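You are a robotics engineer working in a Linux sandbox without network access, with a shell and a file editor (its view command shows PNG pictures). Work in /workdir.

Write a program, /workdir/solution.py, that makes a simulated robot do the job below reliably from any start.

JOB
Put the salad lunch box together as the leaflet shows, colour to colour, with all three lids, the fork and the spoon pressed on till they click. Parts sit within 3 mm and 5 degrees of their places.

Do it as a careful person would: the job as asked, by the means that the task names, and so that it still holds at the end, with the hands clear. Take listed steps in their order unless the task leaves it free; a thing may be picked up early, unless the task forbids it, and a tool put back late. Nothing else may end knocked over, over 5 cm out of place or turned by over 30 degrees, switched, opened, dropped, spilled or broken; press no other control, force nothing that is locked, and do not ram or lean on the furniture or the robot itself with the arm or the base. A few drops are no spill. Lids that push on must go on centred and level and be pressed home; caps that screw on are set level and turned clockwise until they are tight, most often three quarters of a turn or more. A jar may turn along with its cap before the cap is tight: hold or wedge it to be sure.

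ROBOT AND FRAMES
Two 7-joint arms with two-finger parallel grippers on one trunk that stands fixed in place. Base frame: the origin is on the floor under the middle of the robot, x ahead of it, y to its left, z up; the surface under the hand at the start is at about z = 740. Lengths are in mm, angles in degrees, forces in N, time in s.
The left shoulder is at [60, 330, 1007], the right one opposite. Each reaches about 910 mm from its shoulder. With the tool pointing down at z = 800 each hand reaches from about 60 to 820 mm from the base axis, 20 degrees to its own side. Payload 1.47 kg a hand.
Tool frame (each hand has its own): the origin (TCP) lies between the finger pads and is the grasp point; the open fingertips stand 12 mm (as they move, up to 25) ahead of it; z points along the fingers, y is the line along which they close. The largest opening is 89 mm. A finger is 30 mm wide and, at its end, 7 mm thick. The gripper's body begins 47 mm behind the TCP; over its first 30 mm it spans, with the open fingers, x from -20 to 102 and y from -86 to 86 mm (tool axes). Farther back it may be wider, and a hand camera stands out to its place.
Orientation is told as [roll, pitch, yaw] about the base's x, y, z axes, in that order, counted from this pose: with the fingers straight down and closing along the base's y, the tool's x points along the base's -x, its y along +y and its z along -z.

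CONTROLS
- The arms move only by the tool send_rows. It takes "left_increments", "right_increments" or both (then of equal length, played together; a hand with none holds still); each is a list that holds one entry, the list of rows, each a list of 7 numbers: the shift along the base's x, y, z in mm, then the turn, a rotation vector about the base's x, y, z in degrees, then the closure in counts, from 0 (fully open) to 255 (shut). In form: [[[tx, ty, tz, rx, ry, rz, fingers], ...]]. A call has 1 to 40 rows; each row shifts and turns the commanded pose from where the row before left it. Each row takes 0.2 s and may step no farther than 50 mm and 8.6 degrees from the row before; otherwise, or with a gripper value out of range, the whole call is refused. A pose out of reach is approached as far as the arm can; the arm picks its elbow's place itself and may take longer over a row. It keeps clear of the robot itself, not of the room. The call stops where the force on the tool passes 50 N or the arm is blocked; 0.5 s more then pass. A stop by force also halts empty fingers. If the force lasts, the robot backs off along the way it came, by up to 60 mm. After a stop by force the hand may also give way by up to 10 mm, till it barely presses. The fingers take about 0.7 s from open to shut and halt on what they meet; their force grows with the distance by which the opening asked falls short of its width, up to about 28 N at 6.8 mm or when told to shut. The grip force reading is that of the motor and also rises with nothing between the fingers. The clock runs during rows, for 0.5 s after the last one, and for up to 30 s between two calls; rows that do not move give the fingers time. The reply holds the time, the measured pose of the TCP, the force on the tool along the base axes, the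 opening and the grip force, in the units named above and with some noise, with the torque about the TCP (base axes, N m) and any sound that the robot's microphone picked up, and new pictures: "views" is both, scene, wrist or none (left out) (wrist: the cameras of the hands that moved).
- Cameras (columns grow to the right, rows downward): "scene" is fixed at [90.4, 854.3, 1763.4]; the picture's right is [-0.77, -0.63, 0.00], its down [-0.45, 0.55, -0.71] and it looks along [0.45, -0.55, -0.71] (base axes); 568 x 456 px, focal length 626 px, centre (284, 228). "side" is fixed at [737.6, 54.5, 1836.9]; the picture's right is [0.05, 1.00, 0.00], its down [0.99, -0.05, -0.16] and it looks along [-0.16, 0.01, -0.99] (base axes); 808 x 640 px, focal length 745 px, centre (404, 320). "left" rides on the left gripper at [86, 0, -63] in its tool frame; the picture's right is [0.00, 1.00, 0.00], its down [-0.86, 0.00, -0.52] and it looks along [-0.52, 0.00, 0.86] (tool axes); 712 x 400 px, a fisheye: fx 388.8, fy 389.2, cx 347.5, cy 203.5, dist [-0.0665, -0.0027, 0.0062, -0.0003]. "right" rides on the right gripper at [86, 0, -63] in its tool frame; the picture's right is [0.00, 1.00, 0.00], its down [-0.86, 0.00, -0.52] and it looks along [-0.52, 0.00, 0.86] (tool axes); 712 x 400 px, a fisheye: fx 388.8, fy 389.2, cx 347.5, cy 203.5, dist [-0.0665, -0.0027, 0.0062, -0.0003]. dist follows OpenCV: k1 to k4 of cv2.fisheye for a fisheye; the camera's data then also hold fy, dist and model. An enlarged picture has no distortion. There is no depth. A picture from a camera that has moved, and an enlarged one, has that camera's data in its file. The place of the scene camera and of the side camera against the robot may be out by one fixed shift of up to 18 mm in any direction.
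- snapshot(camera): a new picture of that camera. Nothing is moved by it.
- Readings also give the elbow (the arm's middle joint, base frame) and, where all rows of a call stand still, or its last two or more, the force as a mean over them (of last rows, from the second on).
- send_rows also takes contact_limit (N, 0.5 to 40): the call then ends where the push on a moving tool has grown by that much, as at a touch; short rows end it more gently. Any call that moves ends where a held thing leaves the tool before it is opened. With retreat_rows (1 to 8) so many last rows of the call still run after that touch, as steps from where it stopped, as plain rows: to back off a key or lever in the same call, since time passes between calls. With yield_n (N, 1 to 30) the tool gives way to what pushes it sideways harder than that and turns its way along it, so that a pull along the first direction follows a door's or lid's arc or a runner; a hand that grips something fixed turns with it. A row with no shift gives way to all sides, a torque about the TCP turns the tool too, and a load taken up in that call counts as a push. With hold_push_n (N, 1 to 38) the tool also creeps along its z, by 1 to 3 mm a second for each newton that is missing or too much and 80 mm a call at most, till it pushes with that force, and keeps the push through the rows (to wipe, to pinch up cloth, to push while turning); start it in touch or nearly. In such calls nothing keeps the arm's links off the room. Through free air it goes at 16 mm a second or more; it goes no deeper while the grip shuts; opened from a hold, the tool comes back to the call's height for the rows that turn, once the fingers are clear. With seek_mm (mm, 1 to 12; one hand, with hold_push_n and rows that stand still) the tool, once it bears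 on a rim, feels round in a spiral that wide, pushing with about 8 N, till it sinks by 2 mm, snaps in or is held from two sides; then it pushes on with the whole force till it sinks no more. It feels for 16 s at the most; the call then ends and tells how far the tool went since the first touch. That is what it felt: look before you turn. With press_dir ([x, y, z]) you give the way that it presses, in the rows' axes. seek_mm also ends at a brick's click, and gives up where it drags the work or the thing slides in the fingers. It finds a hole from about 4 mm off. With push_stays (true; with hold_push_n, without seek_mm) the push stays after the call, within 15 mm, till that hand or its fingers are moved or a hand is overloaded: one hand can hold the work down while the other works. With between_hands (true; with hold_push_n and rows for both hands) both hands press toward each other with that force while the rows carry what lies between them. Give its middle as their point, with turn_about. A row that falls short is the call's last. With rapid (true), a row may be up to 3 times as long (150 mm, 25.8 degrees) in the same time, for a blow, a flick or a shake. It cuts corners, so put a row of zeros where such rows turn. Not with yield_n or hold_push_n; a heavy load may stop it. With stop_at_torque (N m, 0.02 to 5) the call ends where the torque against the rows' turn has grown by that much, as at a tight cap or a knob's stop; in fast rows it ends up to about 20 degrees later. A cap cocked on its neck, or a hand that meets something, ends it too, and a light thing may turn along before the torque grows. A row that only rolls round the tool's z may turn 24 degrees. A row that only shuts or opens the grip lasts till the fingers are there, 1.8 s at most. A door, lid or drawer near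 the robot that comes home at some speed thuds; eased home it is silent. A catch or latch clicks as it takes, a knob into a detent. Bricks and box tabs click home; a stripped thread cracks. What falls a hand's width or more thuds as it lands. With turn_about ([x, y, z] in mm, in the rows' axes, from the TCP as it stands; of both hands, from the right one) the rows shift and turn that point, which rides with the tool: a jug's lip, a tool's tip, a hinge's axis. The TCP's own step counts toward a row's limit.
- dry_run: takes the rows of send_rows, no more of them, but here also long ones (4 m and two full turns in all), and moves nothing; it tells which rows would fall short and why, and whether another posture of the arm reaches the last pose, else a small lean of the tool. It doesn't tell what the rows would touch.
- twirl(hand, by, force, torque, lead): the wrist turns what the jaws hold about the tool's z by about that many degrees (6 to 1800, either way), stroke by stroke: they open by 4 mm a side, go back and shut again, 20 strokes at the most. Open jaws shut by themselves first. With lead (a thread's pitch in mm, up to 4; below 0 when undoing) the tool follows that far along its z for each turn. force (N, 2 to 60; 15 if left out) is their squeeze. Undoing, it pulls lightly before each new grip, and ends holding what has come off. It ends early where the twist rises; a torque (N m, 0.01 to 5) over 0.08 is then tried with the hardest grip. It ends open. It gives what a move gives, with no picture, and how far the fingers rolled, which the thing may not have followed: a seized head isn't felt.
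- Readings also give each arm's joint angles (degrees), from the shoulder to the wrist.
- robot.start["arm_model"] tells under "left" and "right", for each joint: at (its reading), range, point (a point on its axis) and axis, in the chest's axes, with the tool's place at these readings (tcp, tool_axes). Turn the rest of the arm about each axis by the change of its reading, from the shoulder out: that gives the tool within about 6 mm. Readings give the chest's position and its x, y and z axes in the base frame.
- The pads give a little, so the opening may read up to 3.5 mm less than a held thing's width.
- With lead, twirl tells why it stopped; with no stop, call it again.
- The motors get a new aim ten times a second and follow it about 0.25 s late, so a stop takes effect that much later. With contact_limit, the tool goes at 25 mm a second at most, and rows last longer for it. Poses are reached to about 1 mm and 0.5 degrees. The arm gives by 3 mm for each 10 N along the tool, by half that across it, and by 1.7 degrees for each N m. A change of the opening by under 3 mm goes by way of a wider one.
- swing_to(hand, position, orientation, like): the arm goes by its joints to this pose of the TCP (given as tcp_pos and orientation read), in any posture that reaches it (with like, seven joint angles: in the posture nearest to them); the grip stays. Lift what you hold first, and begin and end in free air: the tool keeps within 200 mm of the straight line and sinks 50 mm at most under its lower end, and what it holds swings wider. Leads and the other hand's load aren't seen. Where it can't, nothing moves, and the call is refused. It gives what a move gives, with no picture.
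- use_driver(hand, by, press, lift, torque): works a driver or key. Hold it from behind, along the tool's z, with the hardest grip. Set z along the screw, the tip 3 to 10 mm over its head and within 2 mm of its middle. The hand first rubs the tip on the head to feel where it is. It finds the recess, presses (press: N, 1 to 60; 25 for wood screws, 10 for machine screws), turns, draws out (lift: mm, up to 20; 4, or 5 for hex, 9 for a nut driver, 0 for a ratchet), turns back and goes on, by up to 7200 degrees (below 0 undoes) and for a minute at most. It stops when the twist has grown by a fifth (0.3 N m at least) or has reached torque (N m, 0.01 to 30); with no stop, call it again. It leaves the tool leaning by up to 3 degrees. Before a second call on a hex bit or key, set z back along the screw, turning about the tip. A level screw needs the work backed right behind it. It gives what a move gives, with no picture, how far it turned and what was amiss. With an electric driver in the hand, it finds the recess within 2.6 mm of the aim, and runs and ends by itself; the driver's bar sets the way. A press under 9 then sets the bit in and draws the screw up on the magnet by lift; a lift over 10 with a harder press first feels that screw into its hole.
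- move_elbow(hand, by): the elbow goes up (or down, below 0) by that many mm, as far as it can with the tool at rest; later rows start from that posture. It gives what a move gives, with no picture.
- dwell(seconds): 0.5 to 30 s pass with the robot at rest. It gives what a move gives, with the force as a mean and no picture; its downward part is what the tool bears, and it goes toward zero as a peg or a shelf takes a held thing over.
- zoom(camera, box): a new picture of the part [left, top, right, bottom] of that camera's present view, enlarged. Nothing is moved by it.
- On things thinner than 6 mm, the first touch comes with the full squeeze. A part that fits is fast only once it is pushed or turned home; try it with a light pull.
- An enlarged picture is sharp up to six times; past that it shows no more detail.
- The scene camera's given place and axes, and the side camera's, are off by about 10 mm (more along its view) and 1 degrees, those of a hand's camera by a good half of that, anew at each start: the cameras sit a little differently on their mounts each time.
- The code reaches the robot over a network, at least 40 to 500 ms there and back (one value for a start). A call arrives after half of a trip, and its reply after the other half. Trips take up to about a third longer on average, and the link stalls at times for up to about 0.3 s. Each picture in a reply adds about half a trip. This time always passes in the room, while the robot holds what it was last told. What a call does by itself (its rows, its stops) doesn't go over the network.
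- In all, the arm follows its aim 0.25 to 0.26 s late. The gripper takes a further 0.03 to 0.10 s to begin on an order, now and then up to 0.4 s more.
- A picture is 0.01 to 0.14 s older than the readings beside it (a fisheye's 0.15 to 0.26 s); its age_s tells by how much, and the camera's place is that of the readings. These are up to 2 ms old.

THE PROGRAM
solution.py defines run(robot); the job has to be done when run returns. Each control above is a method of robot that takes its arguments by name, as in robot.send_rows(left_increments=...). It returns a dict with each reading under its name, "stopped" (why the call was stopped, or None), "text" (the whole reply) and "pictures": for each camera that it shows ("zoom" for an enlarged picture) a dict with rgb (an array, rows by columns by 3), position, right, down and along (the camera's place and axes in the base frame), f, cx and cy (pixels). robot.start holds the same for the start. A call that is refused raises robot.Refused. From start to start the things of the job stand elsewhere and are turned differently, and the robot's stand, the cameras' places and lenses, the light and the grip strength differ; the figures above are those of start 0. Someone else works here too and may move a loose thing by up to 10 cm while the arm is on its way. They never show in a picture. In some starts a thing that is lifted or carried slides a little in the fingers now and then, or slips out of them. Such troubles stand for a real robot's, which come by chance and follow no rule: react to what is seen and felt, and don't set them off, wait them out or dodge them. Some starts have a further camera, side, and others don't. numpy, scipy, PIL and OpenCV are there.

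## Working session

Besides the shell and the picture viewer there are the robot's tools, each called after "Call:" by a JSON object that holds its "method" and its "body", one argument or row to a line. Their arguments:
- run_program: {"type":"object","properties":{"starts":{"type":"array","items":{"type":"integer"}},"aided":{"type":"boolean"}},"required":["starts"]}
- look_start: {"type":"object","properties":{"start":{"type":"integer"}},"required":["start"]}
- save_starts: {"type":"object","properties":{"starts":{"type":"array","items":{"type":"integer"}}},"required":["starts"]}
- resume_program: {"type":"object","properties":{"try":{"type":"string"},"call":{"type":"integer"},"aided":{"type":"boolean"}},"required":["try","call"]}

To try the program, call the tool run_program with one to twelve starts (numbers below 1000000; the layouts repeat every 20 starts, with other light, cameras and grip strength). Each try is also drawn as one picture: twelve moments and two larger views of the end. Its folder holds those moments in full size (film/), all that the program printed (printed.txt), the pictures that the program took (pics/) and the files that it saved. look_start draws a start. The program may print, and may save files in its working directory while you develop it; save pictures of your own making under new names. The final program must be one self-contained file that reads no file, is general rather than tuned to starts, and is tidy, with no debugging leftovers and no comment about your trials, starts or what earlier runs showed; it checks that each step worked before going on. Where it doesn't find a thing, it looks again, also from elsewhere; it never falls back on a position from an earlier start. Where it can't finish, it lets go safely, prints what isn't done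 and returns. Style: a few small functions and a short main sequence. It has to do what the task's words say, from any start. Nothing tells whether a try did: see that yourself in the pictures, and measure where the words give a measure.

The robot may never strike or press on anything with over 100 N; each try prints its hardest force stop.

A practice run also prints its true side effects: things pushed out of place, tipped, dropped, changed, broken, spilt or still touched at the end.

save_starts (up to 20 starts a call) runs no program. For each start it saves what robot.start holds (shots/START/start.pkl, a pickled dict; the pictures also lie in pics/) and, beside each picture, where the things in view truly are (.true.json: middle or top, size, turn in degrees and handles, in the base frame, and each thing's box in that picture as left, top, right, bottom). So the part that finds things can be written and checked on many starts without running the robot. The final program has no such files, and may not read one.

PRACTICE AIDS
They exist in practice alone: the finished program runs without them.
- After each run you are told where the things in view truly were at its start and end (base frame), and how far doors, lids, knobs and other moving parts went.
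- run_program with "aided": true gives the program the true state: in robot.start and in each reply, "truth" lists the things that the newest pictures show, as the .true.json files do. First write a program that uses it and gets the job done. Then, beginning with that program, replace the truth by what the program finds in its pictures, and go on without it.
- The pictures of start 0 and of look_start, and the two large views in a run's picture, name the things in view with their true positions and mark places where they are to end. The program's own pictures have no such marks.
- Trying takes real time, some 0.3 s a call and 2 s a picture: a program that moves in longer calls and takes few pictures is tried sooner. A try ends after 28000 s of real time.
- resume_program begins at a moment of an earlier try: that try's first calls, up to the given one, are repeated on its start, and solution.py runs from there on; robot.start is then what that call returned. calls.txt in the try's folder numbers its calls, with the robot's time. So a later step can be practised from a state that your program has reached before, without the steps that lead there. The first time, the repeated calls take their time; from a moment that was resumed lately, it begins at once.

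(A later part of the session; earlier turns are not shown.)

View /tmp/m.png

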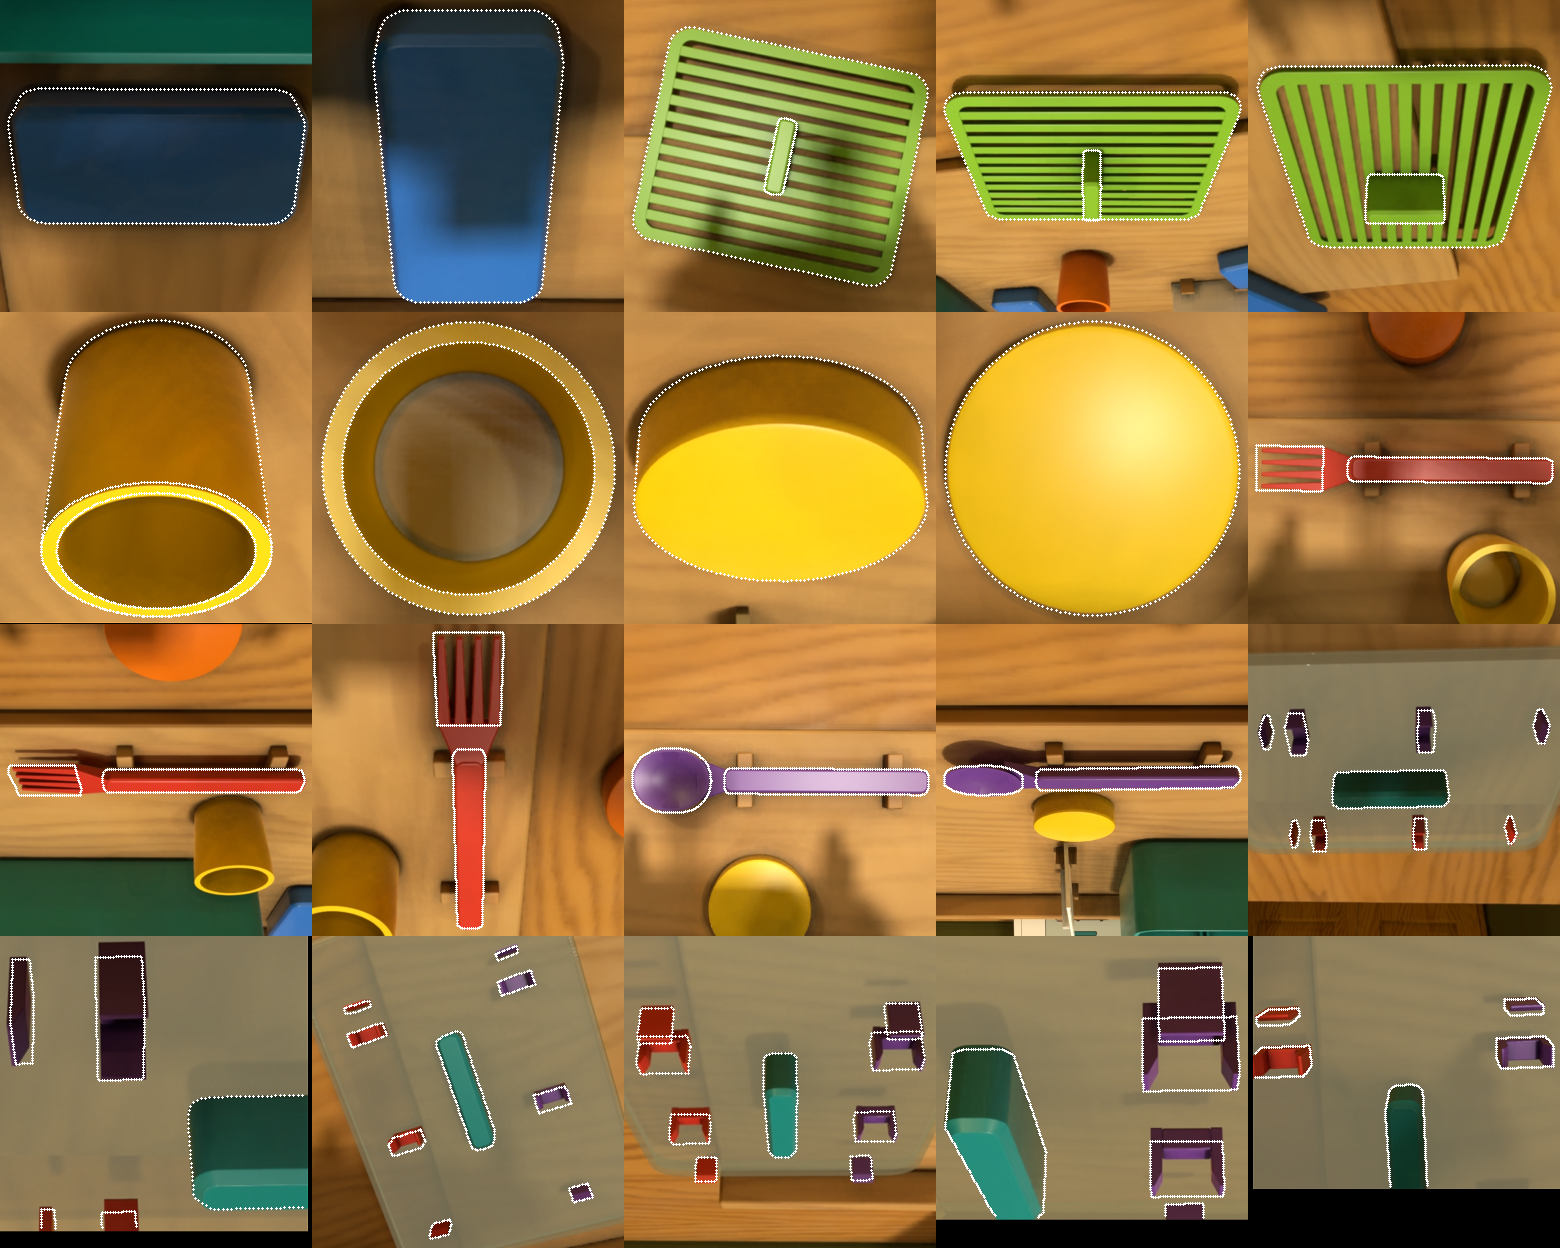

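```bash
cd /workdir; python3 - <<'E'
import pickle,numpy as np
np.set_printoptions(suppress=True,linewidth=200,precision=3)
L=pickle.load(open('runs/008_start2/log.pkl','rb'))
for i in (0,1,2,3,7,13,14,29):
    l=L[i]; p=l['pic']; T=l['tool'][l['cam']]; print(i,p['rgb'].shape,p['f'],p['cx'],p['cy'],T[:3,:3].T@p['along'],T[:3,:3].T@(np.array(p['position'])-T[:3,3]),p['along'],p.get('age_s'))
S=pickle.load(open('shots/3/start.pkl','rb')); print({k:v for k,v in S['pictures']['left'].items() if k!='rgb'})
p=S['pictures']['side']
import cv2
for s in (0,3,14):
    S=pickle.load(open(f'shots/{s}/start.pkl','rb')); p=S['pictures']['side']; R=np.array([p['right'],p['down'],p['along']]); o=[]
    for x in range(150,360,15):
        d=R@(np.array([x,-250,740])-p['position']); u=d[:2]/d[2]*p['f']+[p['cx'],p['cy']]; o.append((x,int(p['rgb'][int(u[1]),int(u[0]),0])))
    print(s,o)
E
```

```text
0 (712, 712, 3) 531.2 355.9 364.0 [-0.517  0.002  0.856] [ 87.37    0.982 -63.734] [ 0.149  0.519 -0.842] 0.218
1 (712, 712, 3) 1462.0 318.6 515.6 [-0.516  0.     0.857] [ 86.053   0.299 -64.036] [ 0.368  0.769 -0.523] 0.205
2 (712, 712, 3) 2043.1 311.1 298.4 [-0.516  0.     0.857] [ 86.153   0.299 -64.037] [ 0.368  0.769 -0.523] 0.218
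3 (712, 712, 3) 500.0 273.8 364.3 [-0.518  0.001  0.856] [ 86.918   0.995 -63.514] [ 0.147  0.515 -0.845] 0.243
7 (712, 712, 3) 520.1 393.3 364.3 [-0.518  0.002  0.855] [ 87.322   0.94  -63.648] [-0.075  0.515 -0.854] 0.217
13 (712, 712, 3) 1206.4 168.6 365.8 [-0.516  0.     0.857] [ 86.155   0.213 -63.857] [ 0.368  0.769 -0.523] 0.216
14 (712, 712, 3) 1700.8 123.0 100.1 [-0.516  0.     0.857] [ 86.155  -0.011 -63.852] [ 0.368  0.769 -0.523] 0.196
29 (712, 712, 3) 531.2 356.8 364.0 [-0.519  0.001  0.855] [ 86.385   1.494 -63.349] [-0.365  0.363 -0.857] 0.23
{'position': array([ 362. ,  116.7, 1065.4]), 'right': array([-0.001,  1.   , -0.002]), 'down': array([0.855, 0.001, 0.518]), 'along': array([ 0.518, -0.001, -0.855]), 'f': 388.8, 'cx': 347.5, 'cy': 203.5, 'fy': 389.2, 'dist': array([-0.067, -0.003,  0.006, -0.   ]), 'model': 'fisheye', 'age_s': 0.166}
0 [(150, 112), (165, 82), (180, 15), (195, 22), (210, 109), (225, 105), (240, 103), (255, 131), (270, 104), (285, 90), (300, 88), (315, 72), (330, 95), (345, 115)]Traceback (most recent call last):
  File "<stdin>", line 12, in <module>
IndexError: index 786 is out of bounds for axis 0 with size 640
```

```bash
cd /workdir; python3 - <<'E'
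import pickle,numpy as np,sys
sys.path.insert(0,'dev'); from lib import ori
np.set_printoptions(suppress=True,linewidth=200,precision=2)
for d in ('007_start17','007_start9'):
  L=pickle.load(open(f'runs/{d}/log.pkl','rb'))
  for h in('left','right'):
    A=np.array([ori(*l['st'][h+'_orientation']).T@(l['pic']['position']-l['st'][h+'_tcp_pos']) for l in L if l['cam']==h]); print(d,h,A.mean(0),A.std(0))
L=pickle.load(open('runs/008_start2/log.pkl','rb'))
print(np.array([l['tool']['left'][:3,:3].T@(l['pic']['position']-l['tool']['left'][:3,3]) for l in L if l['cam']=='left']).T.round(1))
E
```

```text
007_start17 left [ 86.81  -0.4  -62.89] [0.58 0.64 0.33]
007_start17 right [ 86.19   0.03 -62.91] [0.16 0.18 0.18]
007_start9 left [ 85.63  -0.78 -63.83] [0.8  0.77 0.21]
007_start9 right [ 86.11  -0.16 -62.74] [0.21 0.23 0.12]
[[ 87.4  86.9  87.1  87.3  87.4  87.4  86.6  86.2  86.3  86.7  86.   86.4  86.5  86.4  85.   85.2  87.4  90.5  86.   86.1  86.5  87.4  87.2  87.6  87.6]
 [  1.    1.    1.    0.9   1.    1.    1.6   1.4   1.4   1.3   1.6   1.7   1.4   1.5   1.2   1.2   0.8   0.8   1.    1.    1.6   1.    0.9   0.9   0.8]
 [-63.7 -63.5 -63.3 -63.6 -63.3 -63.3 -63.2 -63.3 -63.1 -63.7 -63.3 -63.3 -63.5 -63.3 -63.7 -63.5 -63.3 -69.4 -62.6 -62.5 -62.7 -63.7 -63.5 -63.3 -63.6]]
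```

```bash
cd /workdir; python3 - <<'E'
import pickle,numpy as np,sys
sys.path.insert(0,'dev'); from lib import ori
from scipy.spatial.transform import Rotation as Rot
np.set_printoptions(suppress=True,linewidth=200,precision=2)
M=np.array([[0,1,0],[-.8565,0,-.5162],[-.5162,0,.8565]]).T
for d in ('007_start17','007_start9','008_start2','009_start0','009_start3','009_start4','009_start15'):
  L=pickle.load(open(f'runs/{d}/log.pkl','rb'))
  for h in('left','right'):
    A=[]
    for l in L:
        if l['cam']!=h: continue
        p,R=(l['tool'][h][:3,3],l['tool'][h][:3,:3]) if 'tool' in l else (np.array(l['st'][h+'_tcp_pos']),ori(*l['st'][h+'_orientation']))
        C=np.array([l['pic'][k] for k in('right','down','along')]).T
        A.append(np.r_[l['pic']['position']-p-R@[86,0,-63],Rot.from_matrix(C@(R@M).T).as_rotvec(degrees=True)])
    A=np.array(A); m=np.median(A,0); print(d,h,m,np.median(abs(A-m),0))
for s in range(8):
    S=pickle.load(open(f'shots/{s}/start.pkl','rb'))
    print(s,[ (S['pictures'][h]['position']-S[h+'_tcp_pos']-ori(*S[h+'_orientation'])@[86,0,-63]) for h in('left','right')],S['chest position'],S['chest axes'][0])
E
grep -E '^held|expect' runs/009_start0/out.txt | awk 'NR%3!=2' | cut -c1-130
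```

```text
007_start17 left [ 1.13  0.24  0.4  -0.02 -0.04 -0.01] [0.16 0.07 0.15 0.02 0.01 0.01]
007_start17 right [ 0.19  0.04  0.03 -0.05 -0.04 -0.02] [0.12 0.11 0.11 0.03 0.03 0.03]
007_start9 left [-0.49  1.52  0.43  0.03  0.06  0.01] [0.15 0.12 0.12 0.02 0.04 0.01]
007_start9 right [-0.01  0.3  -0.21 -0.01  0.06 -0.02] [0.1  0.11 0.07 0.03 0.03 0.01]
008_start2 left [-0.9  -1.32  0.38  0.07  0.09  0.03] [0.12 0.15 0.11 0.03 0.04 0.03]
008_start2 right [-0.18 -0.86  0.16  0.03  0.02 -0.03] [0.02 0.1  0.13 0.01 0.   0.01]
009_start0 left [-0.13  0.91  0.4   0.06  0.1   0.1 ] [0.17 0.19 0.15 0.03 0.01 0.02]
009_start0 right [-0.42  0.21  0.39 -0.11  0.12 -0.04] [0.1 0.  0.  0.  0.  0. ]
009_start3 left [-0.07  1.42  0.34 -0.06  0.02  0.03] [0.08 0.05 0.   0.   0.   0.  ]
009_start3 right [ 0.17  0.31 -0.35 -0.13  0.02  0.09] [0.06 0.05 0.05 0.   0.03 0.  ]
009_start4 left [-0.91  0.4   0.38  0.01  0.03  0.05] [0.11 0.08 0.12 0.03 0.03 0.02]
009_start4 right [-0.4   0.11  0.53 -0.24  0.03  0.1 ] [0.  0.1 0.  0.  0.  0. ]
009_start15 left [ 0.65  0.53  0.47  0.07  0.06 -0.1 ] [0.16 0.11 0.1  0.03 0.03 0.04]
009_start15 right [ 0.19  0.32 -0.22  0.03  0.11 -0.04] [0.14 0.18 0.12 0.02 0.01 0.03]
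0 [array([-0.3 ,  1.05,  0.4 ]), array([ 0. ,  0. , -0.1])] [-0.1, -0.0, 1007.1] [1.0, -0.0004, 0.0]
1 [array([-1.4, -0.1,  0.3]), array([-0.28,  0.04, -0.2 ])] [0.1, -0.1, 1007.0] [1.0, -0.0004, 0.0]
2 [array([-1.3, -1.1,  0.5]), array([-0.3 , -0.25, -0.1 ])] [0.1, 0.1, 1007.0] [1.0, -0.0004, 0.0]
3 [array([-0.4,  1.4,  0.4]), array([-0.3,  0.2, -0.4])] [-0.1, -0.2, 1007.0] [1.0, -0.0004, 0.0]
4 [array([-1.09,  0.7 ,  0.65]), array([-0.4,  0.1, -0.1])] [-0.2, -0.1, 1006.9] [1.0, -0.0004, 0.0]
5 [array([-0.9,  0.5,  0.3]), array([-0.8 , -0.25, -0.2 ])] [0.0, -0.0, 1007.0] [1.0, -0.0004, 0.0]
6 [array([-1. ,  0.7,  0.3]), array([-0.4 ,  0.25, -0.1 ])] [-0.0, -0.1, 1007.0] [1.0, -0.0004, 0.0]
7 [array([0.4, 1.1, 0.7]), array([-0.1,  0. , -0.1])] [0.1, 0.1, 1006.8] [1.0, -0.0004, 0.0]
held 0 [([752.0, 282.0, 761.0], 0.0, 0, [752.0, 770.0]), ([760.0, 152.0, 851.0], 90.0, 10, [838.0, 865.0])]
  expect [761.3  152.45 842.58]
held 4 [([694.0, 154.0, 848.0], -90.0, 6, [835.0, 862.0]), ([760.0, 153.0, 765.0], 90.0, 0, [756.0, 774.0])]
  expect [693.45 154.02 842.71]
held 8 [([726.0, 156.0, 856.0], -90.0, 0, [842.0, 870.0])]
  expect [726.11 155.5  842.55]
held 12 [([765.0, 46.0, 864.0], 90.0, 1, [842.0, 887.0])]
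  expect [764.75  45.26 842.1 ]
held 16 [([688.0, 44.0, 863.0], -60.0, 0, [841.0, 885.0])]
  expect [687.74  43.94 841.46]
held 20 [([765.0, 42.0, 849.0], 45.0, 0, [842.0, 856.0])]
  expect [765.58  41.61 841.84]
held 24 [([556.0, 58.0, 848.0], 53.0, 0, [841.0, 856.0])]
  expect [554.89  57.26 841.53]
```

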